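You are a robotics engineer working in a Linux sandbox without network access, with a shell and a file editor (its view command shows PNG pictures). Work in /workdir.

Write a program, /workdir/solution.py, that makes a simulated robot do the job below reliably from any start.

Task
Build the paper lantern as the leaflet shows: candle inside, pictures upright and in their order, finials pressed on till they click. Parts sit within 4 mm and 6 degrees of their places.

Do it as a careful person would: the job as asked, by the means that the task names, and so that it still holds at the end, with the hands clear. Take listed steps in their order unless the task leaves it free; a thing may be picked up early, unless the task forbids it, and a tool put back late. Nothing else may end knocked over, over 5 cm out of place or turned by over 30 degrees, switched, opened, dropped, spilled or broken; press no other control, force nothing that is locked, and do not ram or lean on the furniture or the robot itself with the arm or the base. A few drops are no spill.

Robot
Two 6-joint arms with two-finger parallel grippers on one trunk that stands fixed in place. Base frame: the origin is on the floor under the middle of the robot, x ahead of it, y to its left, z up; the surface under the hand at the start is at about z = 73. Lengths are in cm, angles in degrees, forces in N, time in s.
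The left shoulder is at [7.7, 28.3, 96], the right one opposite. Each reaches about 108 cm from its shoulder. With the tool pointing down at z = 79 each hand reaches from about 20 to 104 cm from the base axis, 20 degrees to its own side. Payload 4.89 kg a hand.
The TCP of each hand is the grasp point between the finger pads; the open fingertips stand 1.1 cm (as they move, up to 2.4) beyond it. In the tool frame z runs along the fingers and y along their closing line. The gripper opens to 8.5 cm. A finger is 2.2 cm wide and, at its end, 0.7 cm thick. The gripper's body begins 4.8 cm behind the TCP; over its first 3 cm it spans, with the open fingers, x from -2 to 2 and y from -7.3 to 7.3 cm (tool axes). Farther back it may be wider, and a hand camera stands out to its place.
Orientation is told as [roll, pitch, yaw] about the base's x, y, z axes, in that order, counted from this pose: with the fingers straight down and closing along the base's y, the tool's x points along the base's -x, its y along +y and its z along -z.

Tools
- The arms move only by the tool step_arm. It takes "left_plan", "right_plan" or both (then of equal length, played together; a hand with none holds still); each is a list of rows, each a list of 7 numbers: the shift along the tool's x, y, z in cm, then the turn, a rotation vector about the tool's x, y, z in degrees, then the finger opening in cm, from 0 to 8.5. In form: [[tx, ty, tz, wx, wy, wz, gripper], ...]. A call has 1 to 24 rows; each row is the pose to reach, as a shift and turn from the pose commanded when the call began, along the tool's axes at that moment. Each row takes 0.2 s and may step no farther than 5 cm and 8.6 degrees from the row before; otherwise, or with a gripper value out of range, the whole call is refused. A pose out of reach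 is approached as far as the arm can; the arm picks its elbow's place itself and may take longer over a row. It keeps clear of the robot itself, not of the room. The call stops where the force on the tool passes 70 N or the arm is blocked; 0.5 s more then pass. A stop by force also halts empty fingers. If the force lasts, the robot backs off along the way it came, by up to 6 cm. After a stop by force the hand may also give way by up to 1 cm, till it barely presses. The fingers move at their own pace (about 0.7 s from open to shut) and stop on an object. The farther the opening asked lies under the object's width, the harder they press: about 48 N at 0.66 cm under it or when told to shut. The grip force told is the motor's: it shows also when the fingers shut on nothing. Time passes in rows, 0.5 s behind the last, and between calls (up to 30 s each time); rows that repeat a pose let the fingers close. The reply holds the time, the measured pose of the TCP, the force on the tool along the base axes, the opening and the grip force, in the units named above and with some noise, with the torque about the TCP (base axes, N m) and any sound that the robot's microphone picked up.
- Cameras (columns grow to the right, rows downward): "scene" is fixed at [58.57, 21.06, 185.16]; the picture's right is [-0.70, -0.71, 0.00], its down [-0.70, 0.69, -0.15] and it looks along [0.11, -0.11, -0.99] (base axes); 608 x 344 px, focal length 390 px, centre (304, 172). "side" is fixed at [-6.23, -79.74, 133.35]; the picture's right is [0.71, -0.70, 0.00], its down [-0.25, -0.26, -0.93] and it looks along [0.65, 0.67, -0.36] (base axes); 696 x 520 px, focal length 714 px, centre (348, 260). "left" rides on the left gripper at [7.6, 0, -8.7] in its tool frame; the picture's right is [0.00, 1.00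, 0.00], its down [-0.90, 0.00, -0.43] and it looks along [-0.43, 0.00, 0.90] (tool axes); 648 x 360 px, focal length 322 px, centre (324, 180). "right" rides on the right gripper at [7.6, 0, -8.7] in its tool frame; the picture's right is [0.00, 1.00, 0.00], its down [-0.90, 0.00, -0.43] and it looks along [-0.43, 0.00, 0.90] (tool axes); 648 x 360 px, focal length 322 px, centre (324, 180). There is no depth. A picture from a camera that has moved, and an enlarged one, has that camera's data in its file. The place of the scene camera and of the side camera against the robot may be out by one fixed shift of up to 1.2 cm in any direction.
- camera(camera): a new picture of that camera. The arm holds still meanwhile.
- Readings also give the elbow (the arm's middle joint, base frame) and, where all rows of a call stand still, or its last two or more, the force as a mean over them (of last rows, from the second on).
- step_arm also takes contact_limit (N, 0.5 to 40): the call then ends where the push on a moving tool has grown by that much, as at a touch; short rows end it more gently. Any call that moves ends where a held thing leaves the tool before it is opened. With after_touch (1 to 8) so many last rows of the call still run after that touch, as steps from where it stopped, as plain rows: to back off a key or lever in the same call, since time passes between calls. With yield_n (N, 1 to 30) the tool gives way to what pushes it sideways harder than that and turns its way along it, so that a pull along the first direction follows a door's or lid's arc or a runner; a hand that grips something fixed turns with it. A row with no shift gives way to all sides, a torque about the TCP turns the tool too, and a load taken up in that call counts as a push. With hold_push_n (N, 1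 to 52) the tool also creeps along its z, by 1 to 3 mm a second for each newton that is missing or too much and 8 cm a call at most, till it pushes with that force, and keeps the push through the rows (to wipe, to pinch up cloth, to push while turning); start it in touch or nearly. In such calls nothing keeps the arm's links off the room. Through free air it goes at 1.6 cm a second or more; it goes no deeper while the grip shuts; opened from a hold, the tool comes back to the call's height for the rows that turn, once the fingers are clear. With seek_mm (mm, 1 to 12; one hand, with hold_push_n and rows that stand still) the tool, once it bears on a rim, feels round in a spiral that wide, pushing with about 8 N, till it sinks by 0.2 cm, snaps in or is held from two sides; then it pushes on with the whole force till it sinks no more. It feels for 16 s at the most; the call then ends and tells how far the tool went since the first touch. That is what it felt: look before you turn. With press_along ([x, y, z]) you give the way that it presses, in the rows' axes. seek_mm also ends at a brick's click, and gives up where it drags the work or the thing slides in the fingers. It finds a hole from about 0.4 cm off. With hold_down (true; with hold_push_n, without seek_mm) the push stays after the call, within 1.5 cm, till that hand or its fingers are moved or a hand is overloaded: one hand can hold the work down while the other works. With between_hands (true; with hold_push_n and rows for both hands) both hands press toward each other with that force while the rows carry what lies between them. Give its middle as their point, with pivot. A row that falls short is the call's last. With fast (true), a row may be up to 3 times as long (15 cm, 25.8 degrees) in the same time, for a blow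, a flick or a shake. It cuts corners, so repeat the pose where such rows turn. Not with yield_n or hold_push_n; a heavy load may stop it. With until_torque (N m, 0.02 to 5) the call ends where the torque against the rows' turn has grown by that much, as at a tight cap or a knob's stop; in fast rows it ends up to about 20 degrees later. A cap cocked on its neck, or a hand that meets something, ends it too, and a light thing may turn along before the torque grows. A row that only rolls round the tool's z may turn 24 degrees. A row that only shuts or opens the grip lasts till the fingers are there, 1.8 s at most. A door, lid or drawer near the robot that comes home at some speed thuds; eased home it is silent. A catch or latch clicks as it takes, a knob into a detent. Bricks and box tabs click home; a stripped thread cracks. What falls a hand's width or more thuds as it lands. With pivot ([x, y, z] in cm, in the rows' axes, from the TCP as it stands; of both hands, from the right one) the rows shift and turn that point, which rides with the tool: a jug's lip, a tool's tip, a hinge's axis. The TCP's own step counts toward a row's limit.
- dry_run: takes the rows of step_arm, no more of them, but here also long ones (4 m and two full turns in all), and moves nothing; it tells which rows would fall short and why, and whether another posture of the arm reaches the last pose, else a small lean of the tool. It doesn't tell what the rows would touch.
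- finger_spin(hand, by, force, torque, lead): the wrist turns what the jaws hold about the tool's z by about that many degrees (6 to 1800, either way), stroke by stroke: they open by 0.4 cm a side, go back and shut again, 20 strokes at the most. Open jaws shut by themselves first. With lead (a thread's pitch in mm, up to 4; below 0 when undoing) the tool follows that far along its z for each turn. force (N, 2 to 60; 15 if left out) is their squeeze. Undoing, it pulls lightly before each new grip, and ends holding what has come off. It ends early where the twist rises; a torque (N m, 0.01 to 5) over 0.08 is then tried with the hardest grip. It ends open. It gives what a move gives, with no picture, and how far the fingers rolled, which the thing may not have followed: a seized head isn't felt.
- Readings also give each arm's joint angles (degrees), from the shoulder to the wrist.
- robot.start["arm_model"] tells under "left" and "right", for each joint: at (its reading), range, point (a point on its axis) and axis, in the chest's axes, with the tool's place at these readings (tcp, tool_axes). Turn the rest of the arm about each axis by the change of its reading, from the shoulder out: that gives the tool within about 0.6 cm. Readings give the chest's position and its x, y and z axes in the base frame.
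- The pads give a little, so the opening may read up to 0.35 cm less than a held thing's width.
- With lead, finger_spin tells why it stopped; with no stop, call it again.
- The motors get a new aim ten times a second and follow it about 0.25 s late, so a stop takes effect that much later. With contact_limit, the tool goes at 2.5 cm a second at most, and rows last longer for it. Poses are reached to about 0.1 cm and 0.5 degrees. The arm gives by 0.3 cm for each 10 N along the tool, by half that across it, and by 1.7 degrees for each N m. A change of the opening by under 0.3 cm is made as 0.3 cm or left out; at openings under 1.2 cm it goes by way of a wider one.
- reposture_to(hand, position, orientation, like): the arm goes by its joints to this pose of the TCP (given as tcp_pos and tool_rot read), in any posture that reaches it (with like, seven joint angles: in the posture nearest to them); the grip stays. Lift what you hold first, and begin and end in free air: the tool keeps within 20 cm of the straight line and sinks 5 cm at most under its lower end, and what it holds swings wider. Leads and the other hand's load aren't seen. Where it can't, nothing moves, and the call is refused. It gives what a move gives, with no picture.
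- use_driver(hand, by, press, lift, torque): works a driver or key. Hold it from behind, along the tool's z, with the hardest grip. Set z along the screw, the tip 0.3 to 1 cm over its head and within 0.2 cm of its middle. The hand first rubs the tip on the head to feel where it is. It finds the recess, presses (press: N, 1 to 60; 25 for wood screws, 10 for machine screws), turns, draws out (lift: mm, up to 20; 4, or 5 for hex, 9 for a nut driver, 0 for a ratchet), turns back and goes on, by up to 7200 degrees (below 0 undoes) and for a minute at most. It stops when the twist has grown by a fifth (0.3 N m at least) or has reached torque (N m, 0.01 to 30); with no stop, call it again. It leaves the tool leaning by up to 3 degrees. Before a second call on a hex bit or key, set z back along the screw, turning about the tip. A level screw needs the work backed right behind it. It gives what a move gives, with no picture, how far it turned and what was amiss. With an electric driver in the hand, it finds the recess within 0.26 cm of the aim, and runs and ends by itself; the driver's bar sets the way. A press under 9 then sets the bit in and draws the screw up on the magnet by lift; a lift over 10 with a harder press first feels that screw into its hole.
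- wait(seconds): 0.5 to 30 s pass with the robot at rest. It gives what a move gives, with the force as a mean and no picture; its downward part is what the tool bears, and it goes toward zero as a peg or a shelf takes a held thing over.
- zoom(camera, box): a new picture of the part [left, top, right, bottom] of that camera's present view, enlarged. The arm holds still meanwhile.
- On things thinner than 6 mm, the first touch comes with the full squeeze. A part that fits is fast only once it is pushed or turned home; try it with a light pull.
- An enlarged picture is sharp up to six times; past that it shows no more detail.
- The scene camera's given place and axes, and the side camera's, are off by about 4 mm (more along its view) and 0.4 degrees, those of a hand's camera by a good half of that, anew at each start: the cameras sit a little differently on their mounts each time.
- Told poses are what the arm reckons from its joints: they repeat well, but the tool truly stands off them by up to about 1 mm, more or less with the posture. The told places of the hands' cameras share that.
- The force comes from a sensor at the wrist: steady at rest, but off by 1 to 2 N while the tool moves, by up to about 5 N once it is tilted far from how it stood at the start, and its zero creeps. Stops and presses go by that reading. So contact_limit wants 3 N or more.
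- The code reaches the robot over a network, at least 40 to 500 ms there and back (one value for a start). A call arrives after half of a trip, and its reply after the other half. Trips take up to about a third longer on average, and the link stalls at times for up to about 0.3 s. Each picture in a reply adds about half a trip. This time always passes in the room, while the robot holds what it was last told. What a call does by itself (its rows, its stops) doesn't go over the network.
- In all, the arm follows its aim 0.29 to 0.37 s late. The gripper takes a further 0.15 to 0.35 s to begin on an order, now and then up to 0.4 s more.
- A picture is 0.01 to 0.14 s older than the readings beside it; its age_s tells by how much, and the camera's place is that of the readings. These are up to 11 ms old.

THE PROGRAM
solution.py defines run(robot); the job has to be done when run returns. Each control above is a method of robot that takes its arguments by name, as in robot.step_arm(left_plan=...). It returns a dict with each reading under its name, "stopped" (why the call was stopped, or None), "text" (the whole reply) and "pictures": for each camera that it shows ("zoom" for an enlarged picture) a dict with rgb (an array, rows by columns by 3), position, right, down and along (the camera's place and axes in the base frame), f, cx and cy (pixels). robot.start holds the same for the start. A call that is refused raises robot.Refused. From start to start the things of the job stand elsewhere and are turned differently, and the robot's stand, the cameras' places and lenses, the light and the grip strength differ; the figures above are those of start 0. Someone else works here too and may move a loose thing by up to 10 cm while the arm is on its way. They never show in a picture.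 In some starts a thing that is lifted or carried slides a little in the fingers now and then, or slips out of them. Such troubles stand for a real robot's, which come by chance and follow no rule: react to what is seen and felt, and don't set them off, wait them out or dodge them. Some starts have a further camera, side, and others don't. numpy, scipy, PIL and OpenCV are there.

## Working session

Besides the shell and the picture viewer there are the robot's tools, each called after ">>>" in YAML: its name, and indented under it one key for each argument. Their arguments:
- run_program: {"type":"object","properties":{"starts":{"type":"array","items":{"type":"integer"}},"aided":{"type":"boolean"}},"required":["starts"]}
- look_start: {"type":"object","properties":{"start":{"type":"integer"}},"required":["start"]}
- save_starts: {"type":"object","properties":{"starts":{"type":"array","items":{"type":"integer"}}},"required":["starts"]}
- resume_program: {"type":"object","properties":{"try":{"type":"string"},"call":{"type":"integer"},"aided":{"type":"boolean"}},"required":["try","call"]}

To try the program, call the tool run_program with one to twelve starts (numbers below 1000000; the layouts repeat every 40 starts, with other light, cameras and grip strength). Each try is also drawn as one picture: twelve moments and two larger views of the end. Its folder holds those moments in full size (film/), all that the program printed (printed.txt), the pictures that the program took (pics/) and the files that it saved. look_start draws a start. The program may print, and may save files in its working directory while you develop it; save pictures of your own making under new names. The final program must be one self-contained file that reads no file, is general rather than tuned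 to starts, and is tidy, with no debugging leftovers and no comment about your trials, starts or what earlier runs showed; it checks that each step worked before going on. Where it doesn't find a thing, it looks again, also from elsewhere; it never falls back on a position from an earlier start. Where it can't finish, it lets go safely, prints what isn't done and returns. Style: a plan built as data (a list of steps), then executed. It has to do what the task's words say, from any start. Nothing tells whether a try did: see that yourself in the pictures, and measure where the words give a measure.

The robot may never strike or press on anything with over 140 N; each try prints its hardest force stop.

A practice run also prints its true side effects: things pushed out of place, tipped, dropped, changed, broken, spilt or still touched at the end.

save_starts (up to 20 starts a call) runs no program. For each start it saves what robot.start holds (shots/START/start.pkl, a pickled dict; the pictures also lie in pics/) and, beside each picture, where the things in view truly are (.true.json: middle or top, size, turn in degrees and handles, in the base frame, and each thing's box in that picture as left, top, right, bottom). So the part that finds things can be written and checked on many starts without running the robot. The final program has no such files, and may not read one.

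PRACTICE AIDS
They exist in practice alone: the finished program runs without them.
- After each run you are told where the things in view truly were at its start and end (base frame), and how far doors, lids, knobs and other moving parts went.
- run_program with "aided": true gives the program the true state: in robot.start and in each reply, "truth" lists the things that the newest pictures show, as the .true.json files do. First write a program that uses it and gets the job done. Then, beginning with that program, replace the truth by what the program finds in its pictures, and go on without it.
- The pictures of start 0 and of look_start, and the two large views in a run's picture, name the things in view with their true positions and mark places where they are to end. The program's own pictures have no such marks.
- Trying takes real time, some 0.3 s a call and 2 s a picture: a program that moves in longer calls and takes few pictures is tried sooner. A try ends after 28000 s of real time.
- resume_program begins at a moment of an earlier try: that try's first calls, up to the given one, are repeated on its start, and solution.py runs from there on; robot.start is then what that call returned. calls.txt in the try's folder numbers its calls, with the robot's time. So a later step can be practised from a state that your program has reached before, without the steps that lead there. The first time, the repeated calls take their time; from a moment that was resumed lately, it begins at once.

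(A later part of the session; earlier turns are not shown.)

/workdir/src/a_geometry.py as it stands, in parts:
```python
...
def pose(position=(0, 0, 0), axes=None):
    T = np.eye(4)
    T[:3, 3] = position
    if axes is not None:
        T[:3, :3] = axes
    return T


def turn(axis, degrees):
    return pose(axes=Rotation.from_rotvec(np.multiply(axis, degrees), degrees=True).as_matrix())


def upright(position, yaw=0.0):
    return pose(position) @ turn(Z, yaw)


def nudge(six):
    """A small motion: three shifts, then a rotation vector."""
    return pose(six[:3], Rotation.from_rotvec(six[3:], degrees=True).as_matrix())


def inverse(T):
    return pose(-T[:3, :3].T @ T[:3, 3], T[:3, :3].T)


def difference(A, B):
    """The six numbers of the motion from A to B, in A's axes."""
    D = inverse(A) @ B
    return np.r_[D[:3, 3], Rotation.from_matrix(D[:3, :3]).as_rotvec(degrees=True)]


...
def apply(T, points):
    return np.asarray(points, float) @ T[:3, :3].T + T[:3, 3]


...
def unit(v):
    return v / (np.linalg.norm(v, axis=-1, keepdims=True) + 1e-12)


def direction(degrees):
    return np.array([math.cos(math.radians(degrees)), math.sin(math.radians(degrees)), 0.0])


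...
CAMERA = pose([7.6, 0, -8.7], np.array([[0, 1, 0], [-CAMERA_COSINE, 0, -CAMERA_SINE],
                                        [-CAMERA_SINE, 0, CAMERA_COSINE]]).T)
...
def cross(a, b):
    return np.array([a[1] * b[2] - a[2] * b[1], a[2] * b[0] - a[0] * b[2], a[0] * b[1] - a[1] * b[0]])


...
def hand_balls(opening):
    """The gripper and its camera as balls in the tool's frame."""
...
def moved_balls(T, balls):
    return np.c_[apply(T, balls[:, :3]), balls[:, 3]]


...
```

View /workdir/dev/a.png

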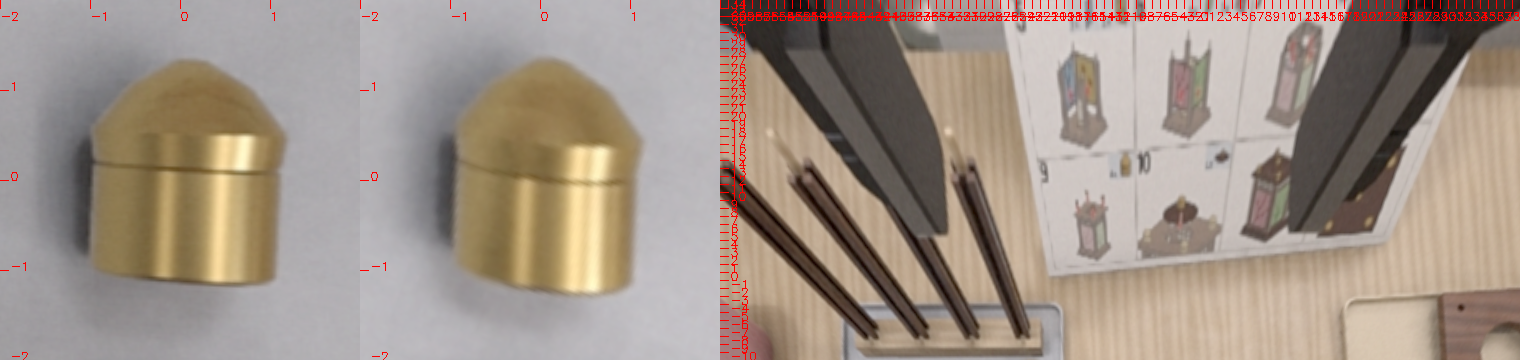

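```bash
cd /workdir; cat > src/b_shapes.py <<'EOF'


# ---------------------------------------------------------------- shapes

def block(x, y, z):
    """A solid between three pairs of bounds: middle, half sizes, corner radius."""
    low, high = np.array([x, y, z], float).T
    return [*(low + high) / 2, *(high - low) / 2, 0.0]


def drum(radius, z):
    return [0, 0, (z[0] + z[1]) / 2, radius, radius, (z[1] - z[0]) / 2, radius]


def edge_row(point, tangent, face, other_face, smooth=False, shade=0):
    """A point of an edge between two faces; shade is -1 where it is darker beyond the first."""
    return [*point, *tangent, *face, *other_face, float(smooth), shade]


def spaced(half, spacing):
    count = max(1, round(2 * half / spacing))
    return (np.arange(count) + 0.5) / count * 2 * half - half


def block_edges(solid, spacing=0.5, keep=lambda point, axis: True):
    middle, half, axes, rows = np.array(solid[:3]), solid[3:6], np.eye(3), []
    for k in range(3):
        i, j = (k + 1) % 3, (k + 2) % 3
        for a, b, s in itertools.product((-1, 1), (-1, 1), spaced(half[k], spacing)):
            point = middle + a * half[i] * axes[i] + b * half[j] * axes[j] + s * axes[k]
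            if keep(point, k):
                rows.append(edge_row(point, axes[k], a * axes[i], b * axes[j]))
    return rows


def lathe_edges(profile, spacing=0.3, facets=48, creases=()):
    """The edges of a turned body; the profile runs upward over its outside as (radius, height)."""
    profile, rows, step = np.array(profile, float), [], 360 / facets
    runs = np.diff(profile, axis=0)
    normals = unit(np.c_[runs[:, 1], -runs[:, 0]])

    def spun(pair, angle):
        return pair[0] * direction(angle) + pair[1] * Z

    for angle in np.arange(facets) * step:
        for k, (run, normal) in enumerate(zip(runs, normals)):
            if k and profile[k, 0] > 0:
                rows.append(edge_row(spun(profile[k], angle), direction(angle + 90), spun(normals[k - 1], angle),
                                     spun(normal, angle), smooth=k not in creases))
            if run[1] > 0.2:
                rows += [edge_row(spun(profile[k] + run / 2 + s * unit(run), angle), spun(unit(run), angle),
                                  spun(normal, angle - step / 2), spun(normal, angle + step / 2), smooth=True)
                         for s in spaced(np.linalg.norm(run) / 2, spacing)]
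    return rows


def round_hole(x, y, z, radius, count, shade=0):
    return [edge_row(np.array([x, y, z]) + radius * direction(a), direction(a + 90), Z, -direction(a), shade=shade)
            for a in np.arange(count) * 360 / count]


def square_hole(x, y, z, half):
    return [edge_row(np.array([x, y, z]) + half * (direction(a) + s * direction(a + 90)), direction(a + 90),
                     Z, -direction(a), shade=-1) for a in (0, 90, 180, 270) for s in (-0.6, -0.2, 0.2, 0.6)]


class Shape:
    """A body's solids, which block hands and sight, and the edges that a camera can see of it."""

    def __init__(self, solids, edges=()):
        self.solids = np.array(solids, float)
        self.edges = np.array(edges, float).reshape(-1, 14)
        corners = np.array(list(itertools.product((-1, 1), repeat=3)))
        low = (self.solids[:, :3] - self.solids[:, 3:6]).min(0)
        high = (self.solids[:, :3] + self.solids[:, 3:6]).max(0)
        self.middle = (low + high) / 2
        self.corners = self.middle + corners * (high - low) / 2

    def balls(self):
        """Balls that cover the body while it is carried."""
        rows = []
        for solid in self.solids:
            radius = max(0.8, min(solid[3:6]))
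            spans = [np.linspace(-max(h - radius, 0), max(h - radius, 0), max(1, math.ceil(h / radius - 0.01)))
                     for h in solid[3:6]]
            rows += [(*(solid[:3] + p), radius) for p in itertools.product(*spans)]
        return np.array(rows)


PITCH, DECK, TENON, POST_TOP, PIN_TOP = 5.5, 3.0, 1.8, 18.8, 21.0
PANEL_HEIGHT, STRIP_HEIGHT = 13.4, 3.4
CORNERS = [(PITCH, PITCH), (-PITCH, PITCH), (-PITCH, -PITCH), (PITCH, -PITCH)]


def plinth_shape():
    foot, body = block((-8, 8), (-8, 8), (0, 1.2)), block((-7.5, 7.5), (-7.5, 7.5), (1.2, DECK))
    edges = block_edges(foot, 1.6, lambda p, k: p[2] > 1.1) + block_edges(body, 1.0, lambda p, k: p[2] > DECK - 0.1)
    return Shape([foot, body, drum(3.0, (DECK, DECK + 0.7))],
                 edges + [row for x, y in CORNERS for row in square_hole(x, y, DECK, 0.635)])


def post_shape():
    ribs = [block(x, y, (TENON, POST_TOP)) for x in ((-0.9, -0.31), (0.31, 0.9)) for y in ((-0.9, -0.31), (0.31, 0.9))]
    tenon = block((-0.625, 0.625), (-0.625, 0.625), (0.1, TENON))
    edges = block_edges(tenon, 0.3, lambda p, k: k == 2)
    edges += [edge_row(0.52 * direction(a) + s * direction(a + 90), direction(a + 90), unit(direction(a) - Z), -Z, True)
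              for a in (0, 90, 180, 270) for s in (-0.3, 0, 0.3)]
    for rib in ribs:
        edges += block_edges(rib, 0.8, lambda p, k: k == 2 and max(abs(p[:2])) > 0.8)
        edges += block_edges(rib, 0.3, lambda p, k: k < 2 and (p[2] > TENON + 1 or max(abs(p[:2])) > 0.8))
    edges += lathe_edges([(0.39, POST_TOP), (0.39, PIN_TOP - 0.2), (0.27, PIN_TOP), (0, PIN_TOP)], 0.3, 16, creases=(2,))
    core, pin = block((-0.4, 0.4), (-0.4, 0.4), (TENON, POST_TOP)), drum(0.39, (POST_TOP, PIN_TOP))
    return Shape(ribs + [core, tenon, pin], edges)


def pane_shape(height):
    body = block((-5, 5), (-0.25, 0.25), (0, height))
    return Shape([body], block_edges(body, 0.5, lambda p, k: k != 1) + block_edges(body, 0.17, lambda p, k: k == 1))


def frame_shape():
    body = block((-7.5, 7.5), (-7.5, 7.5), (0, 1))
    return Shape([body], block_edges(body, 0.8) + round_hole(0, 0, 1, 3.5, 32)
                 + [row for x, y in CORNERS for row in round_hole(x, y, 1, 0.43, 10, shade=-1)])


FINIAL_RADIUS, FINIAL_LENGTH = 1.0, 2.5
PLINTH, POST, FRAME = plinth_shape(), post_shape(), frame_shape()
PANEL, STRIP = pane_shape(PANEL_HEIGHT), pane_shape(STRIP_HEIGHT)
HOLDER = Shape([drum(2.5, (0, 2.2))],
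               lathe_edges([(0, 0), (2.48, 0), (2.48, 2.18), (0, 2.18)]) + round_hole(0, 0, 2.2, 2.0, 36))
CANDLE = Shape([drum(1.9, (0, 6.0)), drum(0.35, (6.0, 8.0))],
               lathe_edges([(0, 0), (1.9, 0), (1.9, 5.85), (1.75, 6.0), (0, 6.0)], creases=(2,)))
FINIAL = Shape([drum(0.95, (0, 1.9)), drum(0.6, (1.9, FINIAL_LENGTH))],
               lathe_edges([(0, 0), (0.92, 0), (0.92, 1.3), (FINIAL_RADIUS, 1.7), (0.25, FINIAL_LENGTH),
                            (0, FINIAL_LENGTH)], 0.15, 36))
LID_PLUG, LID_TOP, KNOB_TOP = 0.8, 1.2, 3.7
LID = Shape([drum(3.4, (0, LID_PLUG)), drum(4.0, (LID_PLUG, LID_TOP)), drum(0.9, (LID_TOP, KNOB_TOP))],
            lathe_edges([(0, LID_PLUG), (4.0, LID_PLUG), (4.0, LID_TOP), (0, LID_TOP)], creases=(2,))
            + lathe_edges([(0.9, LID_TOP), (0.9, KNOB_TOP - 0.3), (0.6, KNOB_TOP), (0, KNOB_TOP)], 0.3, 24, creases=(2,)))


class Thing:
    def __init__(self, name, shape, T):
        self.name, self.shape, self.T = name, shape, T

    def middle(self):
        return apply(self.T, self.shape.middle)

    def corners(self):
        return apply(self.T, self.shape.corners)


class Solids:
    """The solids of some things where they stand, for tests of room and of sight."""

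    def __init__(self, things):
        rows = [(inverse(t.T @ pose(s[:3])), s[3:6], s[6]) for t in things for s in t.shape.solids]
        self.into = np.array([r[0] for r in rows]).reshape(-1, 4, 4)
        self.half = np.array([r[1] for r in rows]).reshape(-1, 1, 3)
        self.radius = np.array([r[2] for r in rows]).reshape(-1, 1)

    def local(self, points):
        return points @ self.into[:, :3, :3].transpose(0, 2, 1) + self.into[:, None, :3, 3]

    def gap(self, balls):
        """The least distance between any of the balls and any solid."""
        over = np.abs(self.local(balls[:, :3])) - self.half
        x, y, z = over[..., 0] + self.radius, over[..., 1] + self.radius, over[..., 2]
        flat = np.hypot(np.maximum(x, 0), np.maximum(y, 0)) + np.minimum(np.maximum(x, y), 0) - self.radius
        distance = np.hypot(np.maximum(flat, 0), np.maximum(z, 0)) + np.minimum(np.maximum(flat, z), 0)
        return (distance - balls[:, 3]).min(initial=99.0)

    def hide(self, points, eye, grow=0.0):
        """For each point, whether a solid stands between it and the eye."""
        start = self.local(points)
        run = self.local(eye[None]) - start
        run[np.abs(run) < 1e-9] = 1e-9
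        half = self.half + grow - 0.3 * self.radius[..., None] * (X + Y) * (grow < 0)
        a, b = (-half - start) / run, (half - start) / run
        enter, leave = np.minimum(a, b).max(2), np.maximum(a, b).min(2)
        return ((enter < leave) & (leave > 0) & (enter < 1)).any(0)


def balls_hide(balls, points, eye, grow=0.15):
    balls = balls[np.linalg.norm(balls[:, :3] - eye, axis=1) > balls[:, 3] + 1.0]
    run = points - eye
    length = np.linalg.norm(run, axis=1, keepdims=True)
    centres = balls[:, :3] - eye
    along = run / length @ centres.T
    nearest = np.clip(along, 0, length)
    return ((centres ** 2).sum(1) - 2 * along * nearest + nearest ** 2 < (balls[:, 3] + grow) ** 2).any(1)
EOF
cat > src/c_vision.py <<'EOF'


# ---------------------------------------------------------------- fitting shapes to pictures

class Picture:
    """A hand camera's picture, with the robot's own parts that stood in view as balls."""

    def __init__(self, arm, data, position, robot_balls):
        self.arm, self.balls = arm, robot_balls
        self.rgb = np.asarray(data["rgb"], np.float32)
        self.focal, self.centre = data["f"], np.array([data["cx"], data["cy"]])
        axes = Rotation.from_matrix(np.column_stack([data["right"], data["down"], data["along"]])).as_matrix()
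        self.hand = pose(position, axes @ CAMERA[:3, :3].T)

    def camera(self):
        return self.hand @ CAMERA @ self.arm.mount

    def pixels(self, points):
        seen = apply(inverse(self.camera()), points)
        return self.centre + self.focal * seen[..., :2] / np.maximum(seen[..., 2:], 0.01)

    def covers(self, points, border=3):
        uv = self.pixels(points)
        return np.all((uv > border) & (uv < np.array(self.rgb.shape[1::-1]) - border), axis=-1)

    def colours(self, points):
        """The colours at a two-dimensional array of points."""
        uv = np.clip(self.pixels(points) - 0.5, -9, 9999).astype(np.float32)
        return cv2.remap(self.rgb, uv[..., 0], uv[..., 1], cv2.INTER_LINEAR, borderMode=cv2.BORDER_REPLICATE)


class Trace:
    """The edges that one picture should show of some things, and the contrast found across them."""

    def __init__(self, picture, things, others, reach):
        self.picture = picture
        eye = picture.camera()[:3, 3]
        rows = np.vstack([np.c_[apply(t.T, t.shape.edges[:, :3]),
                                (t.shape.edges[:, 3:12].reshape(-1, 3) @ t.T[:3, :3].T).reshape(-1, 9),
                                t.shape.edges[:, 12:]] for t in things])
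        sight = unit(eye - rows[:, :3])
        first, second = (sight * rows[:, 6:9]).sum(1), (sight * rows[:, 9:12]).sum(1)
        keep = np.where(rows[:, 12] > 0, first * second < 0, np.maximum(first, second) > 0.02)
        keep &= picture.covers(rows[:, :3]) & (np.abs((sight * rows[:, 3:6]).sum(1)) < 0.985)
        rows, sight = rows[keep], sight[keep]
        lifted = rows[:, :3] + 0.03 * (rows[:, 6:9] + rows[:, 9:12])
        keep = ~(Solids(things).hide(lifted, eye, -0.02) | others.hide(lifted + 0.2 * sight, eye)
                 | balls_hide(picture.balls, rows[:, :3], eye))
        rows, sight = rows[keep], sight[keep]
        self.points, self.count = rows[:, :3], len(rows)
        self.across = unit(np.cross(sight, rows[:, 3:6]))
        self.across *= np.where((self.across * (rows[:, 9:12] + 1e-3 * rows[:, 6:9])).sum(1) < 0, -1, 1)[:, None]
        if self.count:
            self.grain = np.median(np.linalg.norm(eye - self.points, axis=1)) / picture.focal
            self.scan(np.cross(sight, self.across), rows[:, 13], reach)

    def scan(self, along, shade, reach):
        self.step = max(0.5 * self.grain, reach / 150)
        self.middle = math.ceil((reach + 4 * self.grain) / self.step)
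        self.offsets = np.arange(-self.middle, self.middle + 1) * self.step
        line = self.points[:, None] + self.offsets[None, :, None] * self.across[:, None]
        width = max(1.5 * self.grain, 0.04)
        profile = np.mean([self.picture.colours(line + s * width * along[:, None]) for s in (-1, -0.5, 0, 0.5, 1)], 0)
        blur = max(0.9 * self.grain, 0.018) / self.step
        slope = gaussian_filter1d(profile, blur, axis=1, order=1) * blur * 2.5
        self.slope = np.where(shade[:, None] == 0, np.linalg.norm(slope, axis=2) / 1.73,
                              np.maximum(slope.mean(2) * shade[:, None], 0))
        self.slope *= self.picture.covers(line, 1)
        level = gaussian_filter1d(profile.mean(2), 2 * blur, axis=1) + 25
        self.contrast = np.tanh(self.slope / level / 0.16)

    def rates(self, frame):
        """How far each edge moves across itself for each of the six motions in this frame."""
        arm, across = (self.points - frame[:3, 3]) @ frame[:3, :3], self.across @ frame[:3, :3]
        return np.c_[across, np.radians(np.cross(arm, across))]

    def peaks(self, window):
        """For each edge, the offset of the clearest contrast near it, and how clear that is."""
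        window = max(window, 1.2 * self.grain)
        slope = self.slope
        crest = np.zeros(slope.shape, bool)
        crest[:, 1:-1] = (slope[:, 1:-1] > slope[:, :-2]) & (slope[:, 1:-1] >= slope[:, 2:])
        merit = crest * self.contrast * np.exp(-0.5 * (self.offsets / window) ** 2)
        i, k = np.arange(self.count), np.clip(merit.argmax(1), 1, slope.shape[1] - 2)
        before, at, after = slope[i, k - 1], slope[i, k], slope[i, k + 1]
        fine = 0.5 * (before - after) / np.minimum(before - 2 * at + after, -1e-6)
        return self.offsets[k] + self.step * np.clip(fine, -1, 1), self.contrast[i, k] * crest[i, k]

    def weighed_peaks(self, window):
        offsets, clear = self.peaks(window)
        return offsets, clear ** 2 / (1 + (offsets / max(window, self.grain)) ** 2) ** 2

    def agreement(self):
        offsets, clear = self.peaks(0.05)
        return float(np.mean(np.minimum(clear / 0.5, 1) * (np.abs(offsets) < max(0.06, 0.9 * self.grain))))


def traces(pictures, things, others, reach):
    found = [Trace(picture, things, others, reach) for picture in pictures]
    return [trace for trace in found if trace.count >= 6]


def shifted(things, frame, six):
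    motion = frame @ nudge(six) @ inverse(frame)
    return [Thing(t.name, t.shape, motion @ t.T) for t in things]


def best_guess(found, frame, spread):
    """The motion within the spread that lays the most edges on contrast."""
    rates = [trace.rates(frame) for trace in found]
    random = np.random.default_rng(0)
    scale = np.sqrt(np.mean(np.vstack(rates) ** 2, axis=0))
    guesses, span = np.zeros((1, 6)), spread.copy()
    for children, keep in ((4000, 24), (160, 12), (160, 6), (160, 1)):
        guesses = np.vstack([guesses, (guesses[:, None] + span * random.uniform(-1, 1, (len(guesses), children, 6)))
                             .reshape(-1, 6)])
        guesses = np.clip(guesses, -spread, spread)
        slack = 0.09 * np.linalg.norm(span * scale)
        merit = -0.03 * ((guesses / np.maximum(spread, 1e-6)) ** 2).sum(1)
        for trace, rate in zip(found, rates):
            contrast = gaussian_filter1d(maximum_filter(trace.contrast, (1, 1 + 2 * int(slack / trace.step))),
                                         max(0.5, slack / trace.step), axis=1)
            contrast -= contrast.mean(1, keepdims=True)
            contrast[:, [0, -1]] = 0
            k = np.clip(np.rint(guesses @ rate.T / trace.step) + trace.middle, 0, 2 * trace.middle).astype(int)
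            merit += contrast[np.arange(trace.count), k].sum(1) / sum(t.count for t in found)
        guesses, span = guesses[np.argsort(-merit)[:keep]], span / 2.5
    return guesses[0]


def fit(pictures, things, others, frame, spread, search=None):
    """Moves the things as one body till their edges lie on those in the pictures.

    spread holds the likely size of the six motions in the frame, and search the range that is
    tried first.  Gives the motion, as a pose to put before theirs, and the share of edges that agree.
    """
    spread, six = np.array(spread, float), np.zeros(6)
    if search is not None:
        search = np.array(search, float)
        size = max(np.linalg.norm(t.corners() - frame[:3, 3], axis=1).max() for t in things)
        for span in (search, search / 4):
            reach = np.linalg.norm(span[:3]) + 0.6 * size * math.radians(np.linalg.norm(span[3:]))
            found = traces(pictures, shifted(things, frame, six), others, reach)
            if found:
                six += best_guess(found, pose(frame[:3, :3] @ six[:3]) @ frame, span)
    for window in (0.12, 0.08, 0.05, 0.035, 0.035):
        found = traces(pictures, shifted(things, frame, six), others, 3 * window)
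        if not found:
            return np.eye(4), 0.0
        rates, offsets, weights = [], [], []
        for trace in found:
            offset, weight = trace.weighed_peaks(window)
            rates.append(trace.rates(pose(frame[:3, :3] @ six[:3]) @ frame) * spread)
            offsets.append(offset)
            weights.append(weight * min(1.0, 40 / trace.count) / (0.04 ** 2 + trace.grain ** 2))
        rate, offset, weight = np.vstack(rates), np.concatenate(offsets), np.concatenate(weights)
        normal = rate.T @ (rate * weight[:, None]) + np.eye(6)
        six += spread * np.linalg.solve(normal, rate.T @ (weight * offset) - six / np.maximum(spread, 1e-6))
    agreement = np.average([t.agreement() for t in found], weights=[min(t.count, 60) for t in found])
    return frame @ nudge(six) @ inverse(frame), float(agreement)


def calibrate(pictures, plinth, others):
    """Finds how each camera sits on its mount, and the plinth, from many views of the plinth."""
    arms = list({picture.arm: 0 for picture in pictures})
    spread = np.r_[[5, 5, 0.3, 0, 0, 10], np.tile([0.3, 0.3, 0.3, 0.3, 0.3, 0.3], len(arms))]
    total = np.zeros(len(spread))
    for turn_number in range(7):
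        rates, offsets, weights = [], [], []
        for picture in pictures:
            seen = Thing(plinth.name, plinth.shape, plinth.T)
            if turn_number < 2:
                motion, _ = fit([picture], [seen], others, seen.T, [1, 1, 1, 0, 0, 2], [1, 1, 0.5, 0, 0, 2])
                seen.T = motion @ seen.T
            for trace in traces([picture], [seen], others, 0.3):
                offset, weight = trace.weighed_peaks(0.08)
                offset += ((trace.points - apply(plinth.T @ inverse(seen.T), trace.points)) * trace.across).sum(1)
                rate = np.zeros((trace.count, len(spread)))
                column = 6 + 6 * arms.index(picture.arm)
                rate[:, :6], rate[:, column:column + 6] = trace.rates(plinth.T), -trace.rates(picture.camera())
                rates.append(rate * spread)
                offsets.append(offset)
                weights.append(weight / 0.08 ** 2)
        rate, offset, weight = np.vstack(rates), np.concatenate(offsets), np.concatenate(weights)
        normal = rate.T @ (rate * weight[:, None]) + np.eye(len(spread))
        step = spread * np.linalg.solve(normal, rate.T @ (weight * offset) - total / np.maximum(spread, 1e-6))
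        total += step
        plinth.T = plinth.T @ nudge(step[:6])
        for k, arm in enumerate(arms):
            arm.mount = arm.mount @ nudge(step[6 + 6 * k:12 + 6 * k])
    return min(trace.agreement() for trace in traces(pictures, [plinth], others, 0.2))
EOF
cat > dev/lib.py <<'EOF'
import glob, pickle, sys, time
for f in sorted(glob.glob('/workdir/src/[a-z]_*.py')):
    exec(compile(open(f).read(), f, 'exec'), globals())
class FakeArm:
    def __init__(s, side): s.side = side; s.mount = np.eye(4)
def load_old(path, arms=None):
    arms = arms or {s: FakeArm(s) for s in ('left', 'right')}
    out = []
    for c in pickle.load(open(path, 'rb')):
        b = moved_balls(pose(c['tp'], c['tR']), hand_balls(min(8.5, c['opening'])))
        out.append(Picture(arms[c['side']], c, c['tp'], b))
    return out, arms
def overlay(pic, things, others=None, gamma=0.7):
    im = np.ascontiguousarray((255 * (pic.rgb / 255) ** gamma).astype(np.uint8))
    t = Trace(pic, things, others or Solids([]), 0.2)
    if t.count:
        off, clear = t.peaks(0.05)
        for uv, o, c in zip(pic.pixels(t.points), off, clear):
            good = c > 0.25 and abs(o) < max(0.06, 0.9 * t.grain)
            cv2.circle(im, (int((uv[0] - .5) * 16), int((uv[1] - .5) * 16)), 20, (0, 255, 0) if good else (255, 0, 0), -1, cv2.LINE_AA, 4)
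    return im
def montage(ims, cols=3, scale=1.0, out='/workdir/dev/a.png'):
    ims = list(ims)
    while len(ims) % cols: ims.append(ims[0] * 0)
    M = np.vstack([np.hstack(ims[k:k + cols]) for k in range(0, len(ims), cols)])
    if scale != 1: M = cv2.resize(M, None, fx=scale, fy=scale, interpolation=cv2.INTER_AREA)
    cv2.imwrite(out, M[:, :, ::-1])
def show6(T): return np.round(np.r_[T[:3, 3], Rotation.from_matrix(T[:3, :3]).as_euler('xyz', degrees=True)], 2)
np.set_printoptions(suppress=True, linewidth=200)
EOF
cat > dev/t1.py <<'EOF'
exec(open('/workdir/dev/lib.py').read())
P,arms=load_old('/workdir/runs/006_start23/shots.pkl')
N=Solids([])
for idx in ([1,2,5,6,8,12,13,14,15,20],list(range(22))):
    for a in arms.values(): a.mount=np.eye(4)
    pl=Thing('p',PLINTH,upright([76.9,-2.5,73],4))
    t=time.time(); q=calibrate([P[i] for i in idx],pl,N); print(q,time.time()-t,show6(pl.T),[np.round(difference(CAMERA,CAMERA@a.mount),3) for a in arms.values()])
    print(np.round([ [*difference(pl.T,fit([p],[pl],N,pl.T,[1,1,0,0,0,2])[0]@pl.T)[[0,1,5]]] for p in P],2).T)
A,_=load_old('/workdir/runs/007_start23/shots.pkl',arms); B,_=load_old('/workdir/runs/009_start23/shots.pkl',arms)
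ims=[]
def test(name,shape,T,pics,spread,search,frame=None):
    th=Thing(name,shape,T); t=time.time()
    M,q=fit(pics,[th],N,pose(th.middle()) if frame is None else frame,spread,search); th.T=M@th.T
    print(name,show6(th.T),round(q,2),round(time.time()-t,2)); ims.extend(overlay(p,[th]) for p in pics[:2]); return th
test('post',POST,upright([80.3,10,81.2],0),[A[5],A[14],A[16]],[1,.1,1,.3,5,1],[1,0,1,0,6,0])
test('panel',PANEL,upright([67.4,-26.5,73.4],-84),[A[10],A[12]],[1,1,.2,2,2,3],[1,1,0,0,0,4])
test('frame',FRAME,upright([89,-36.5,74.4],-84),[A[13]],[1,1,.2,0,0,3],[1,1,0,0,0,4])
test('holder',HOLDER,upright([86.4,20.1,73.4]),[B[5],B[2]][:1],[1,1,.2,0,0,0],[1,1,0,0,0,0])
test('candle',CANDLE,upright([76.4,42.1,73.4]),[B[6],B[3]][:1],[1,1,.2,0,0,0],[1,1,0,0,0,0])
test('lid',LID,upright([75,23.3,73.4]),[B[4],B[1]],[1,1,.2,0,0,0],[1,1,0,0,0,0])
test('finial',FINIAL,upright([75,28.7,74.35],80)@turn(Y,90),[B[1],B[10],B[4]],[1,1,.2,3,3,10],[.5,.5,0,0,0,15])
montage(ims[:12],3,0.8)
EOF
python3 dev/t1.py
```

```text
0.7587782431932245 1.252948522567749 [76.7  -2.76 72.97  0.    0.    4.65] [array([ 0.042, -0.128, -0.364, -0.055, -0.119, -0.195]), array([-0.15 ,  0.261,  0.141,  0.175,  0.158,  0.182])]
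[[-0.04  0.01 -0.01 -0.02 -0.04 -0.01 -0.    0.02  0.02  0.03 -0.05 -0.03  0.    0.01 -0.03  0.   -0.    0.05  0.03  0.06  0.01  0.  ]
 [ 0.04  0.02  0.03  0.03  0.02  0.02  0.02  0.02  0.01  0.05  0.04 -0.02 -0.02 -0.02 -0.04 -0.02 -0.07 -0.05 -0.01 -0.06 -0.01 -0.02]
 [-0.05 -0.08 -0.02 -0.08 -0.01 -0.03  0.01 -0.    0.1   0.01 -0.03  0.    0.03  0.04 -0.03  0.   -0.02 -0.02 -0.05  0.03 -0.07 -0.01]]
0.6408450704225352 2.669069528579712 [76.7  -2.76 72.99  0.    0.    4.76] [array([-0.085, -0.051, -0.383,  0.048,  0.109, -0.27 ]), array([-0.148,  0.26 ,  0.123,  0.118,  0.176,  0.071])]
[[-0.03  0.01 -0.01 -0.01 -0.04 -0.   -0.01 -0.    0.02 -0.01 -0.02 -0.01  0.02  0.03 -0.02  0.   -0.    0.03  0.01  0.04 -0.01  0.02]
 [ 0.03  0.02  0.01  0.03  0.01  0.04  0.04  0.02  0.05  0.    0.03 -0.01 -0.02 -0.04 -0.03 -0.05 -0.05 -0.03 -0.03 -0.04 -0.03 -0.01]
 [-0.01 -0.01  0.01 -0.03  0.   -0.02  0.   -0.02  0.04  0.04 -0.02  0.01  0.03  0.05 -0.02  0.01 -0.01 -0.01 -0.04  0.02 -0.07 -0.  ]]
post [80.    9.99 81.51 -0.11 -0.21 -0.65] 0.86 0.08
panel [ 67.02 -26.17  73.37  -0.87  -0.04 -86.03] 0.76 0.07
frame [ 89.45 -36.19  74.32   0.     0.   -86.29] 0.92 0.06
holder [86.05 20.38 73.33  0.    0.    0.  ] 1.0 0.05
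candle [76.19 41.72 73.5   0.    0.    0.  ] 0.85 0.04
lid [75.21 23.   73.44  0.    0.    0.  ] 0.62 0.08
finial [  74.92   28.74   74.25 -178.04   88.6   -93.14] 0.75 0.07
```

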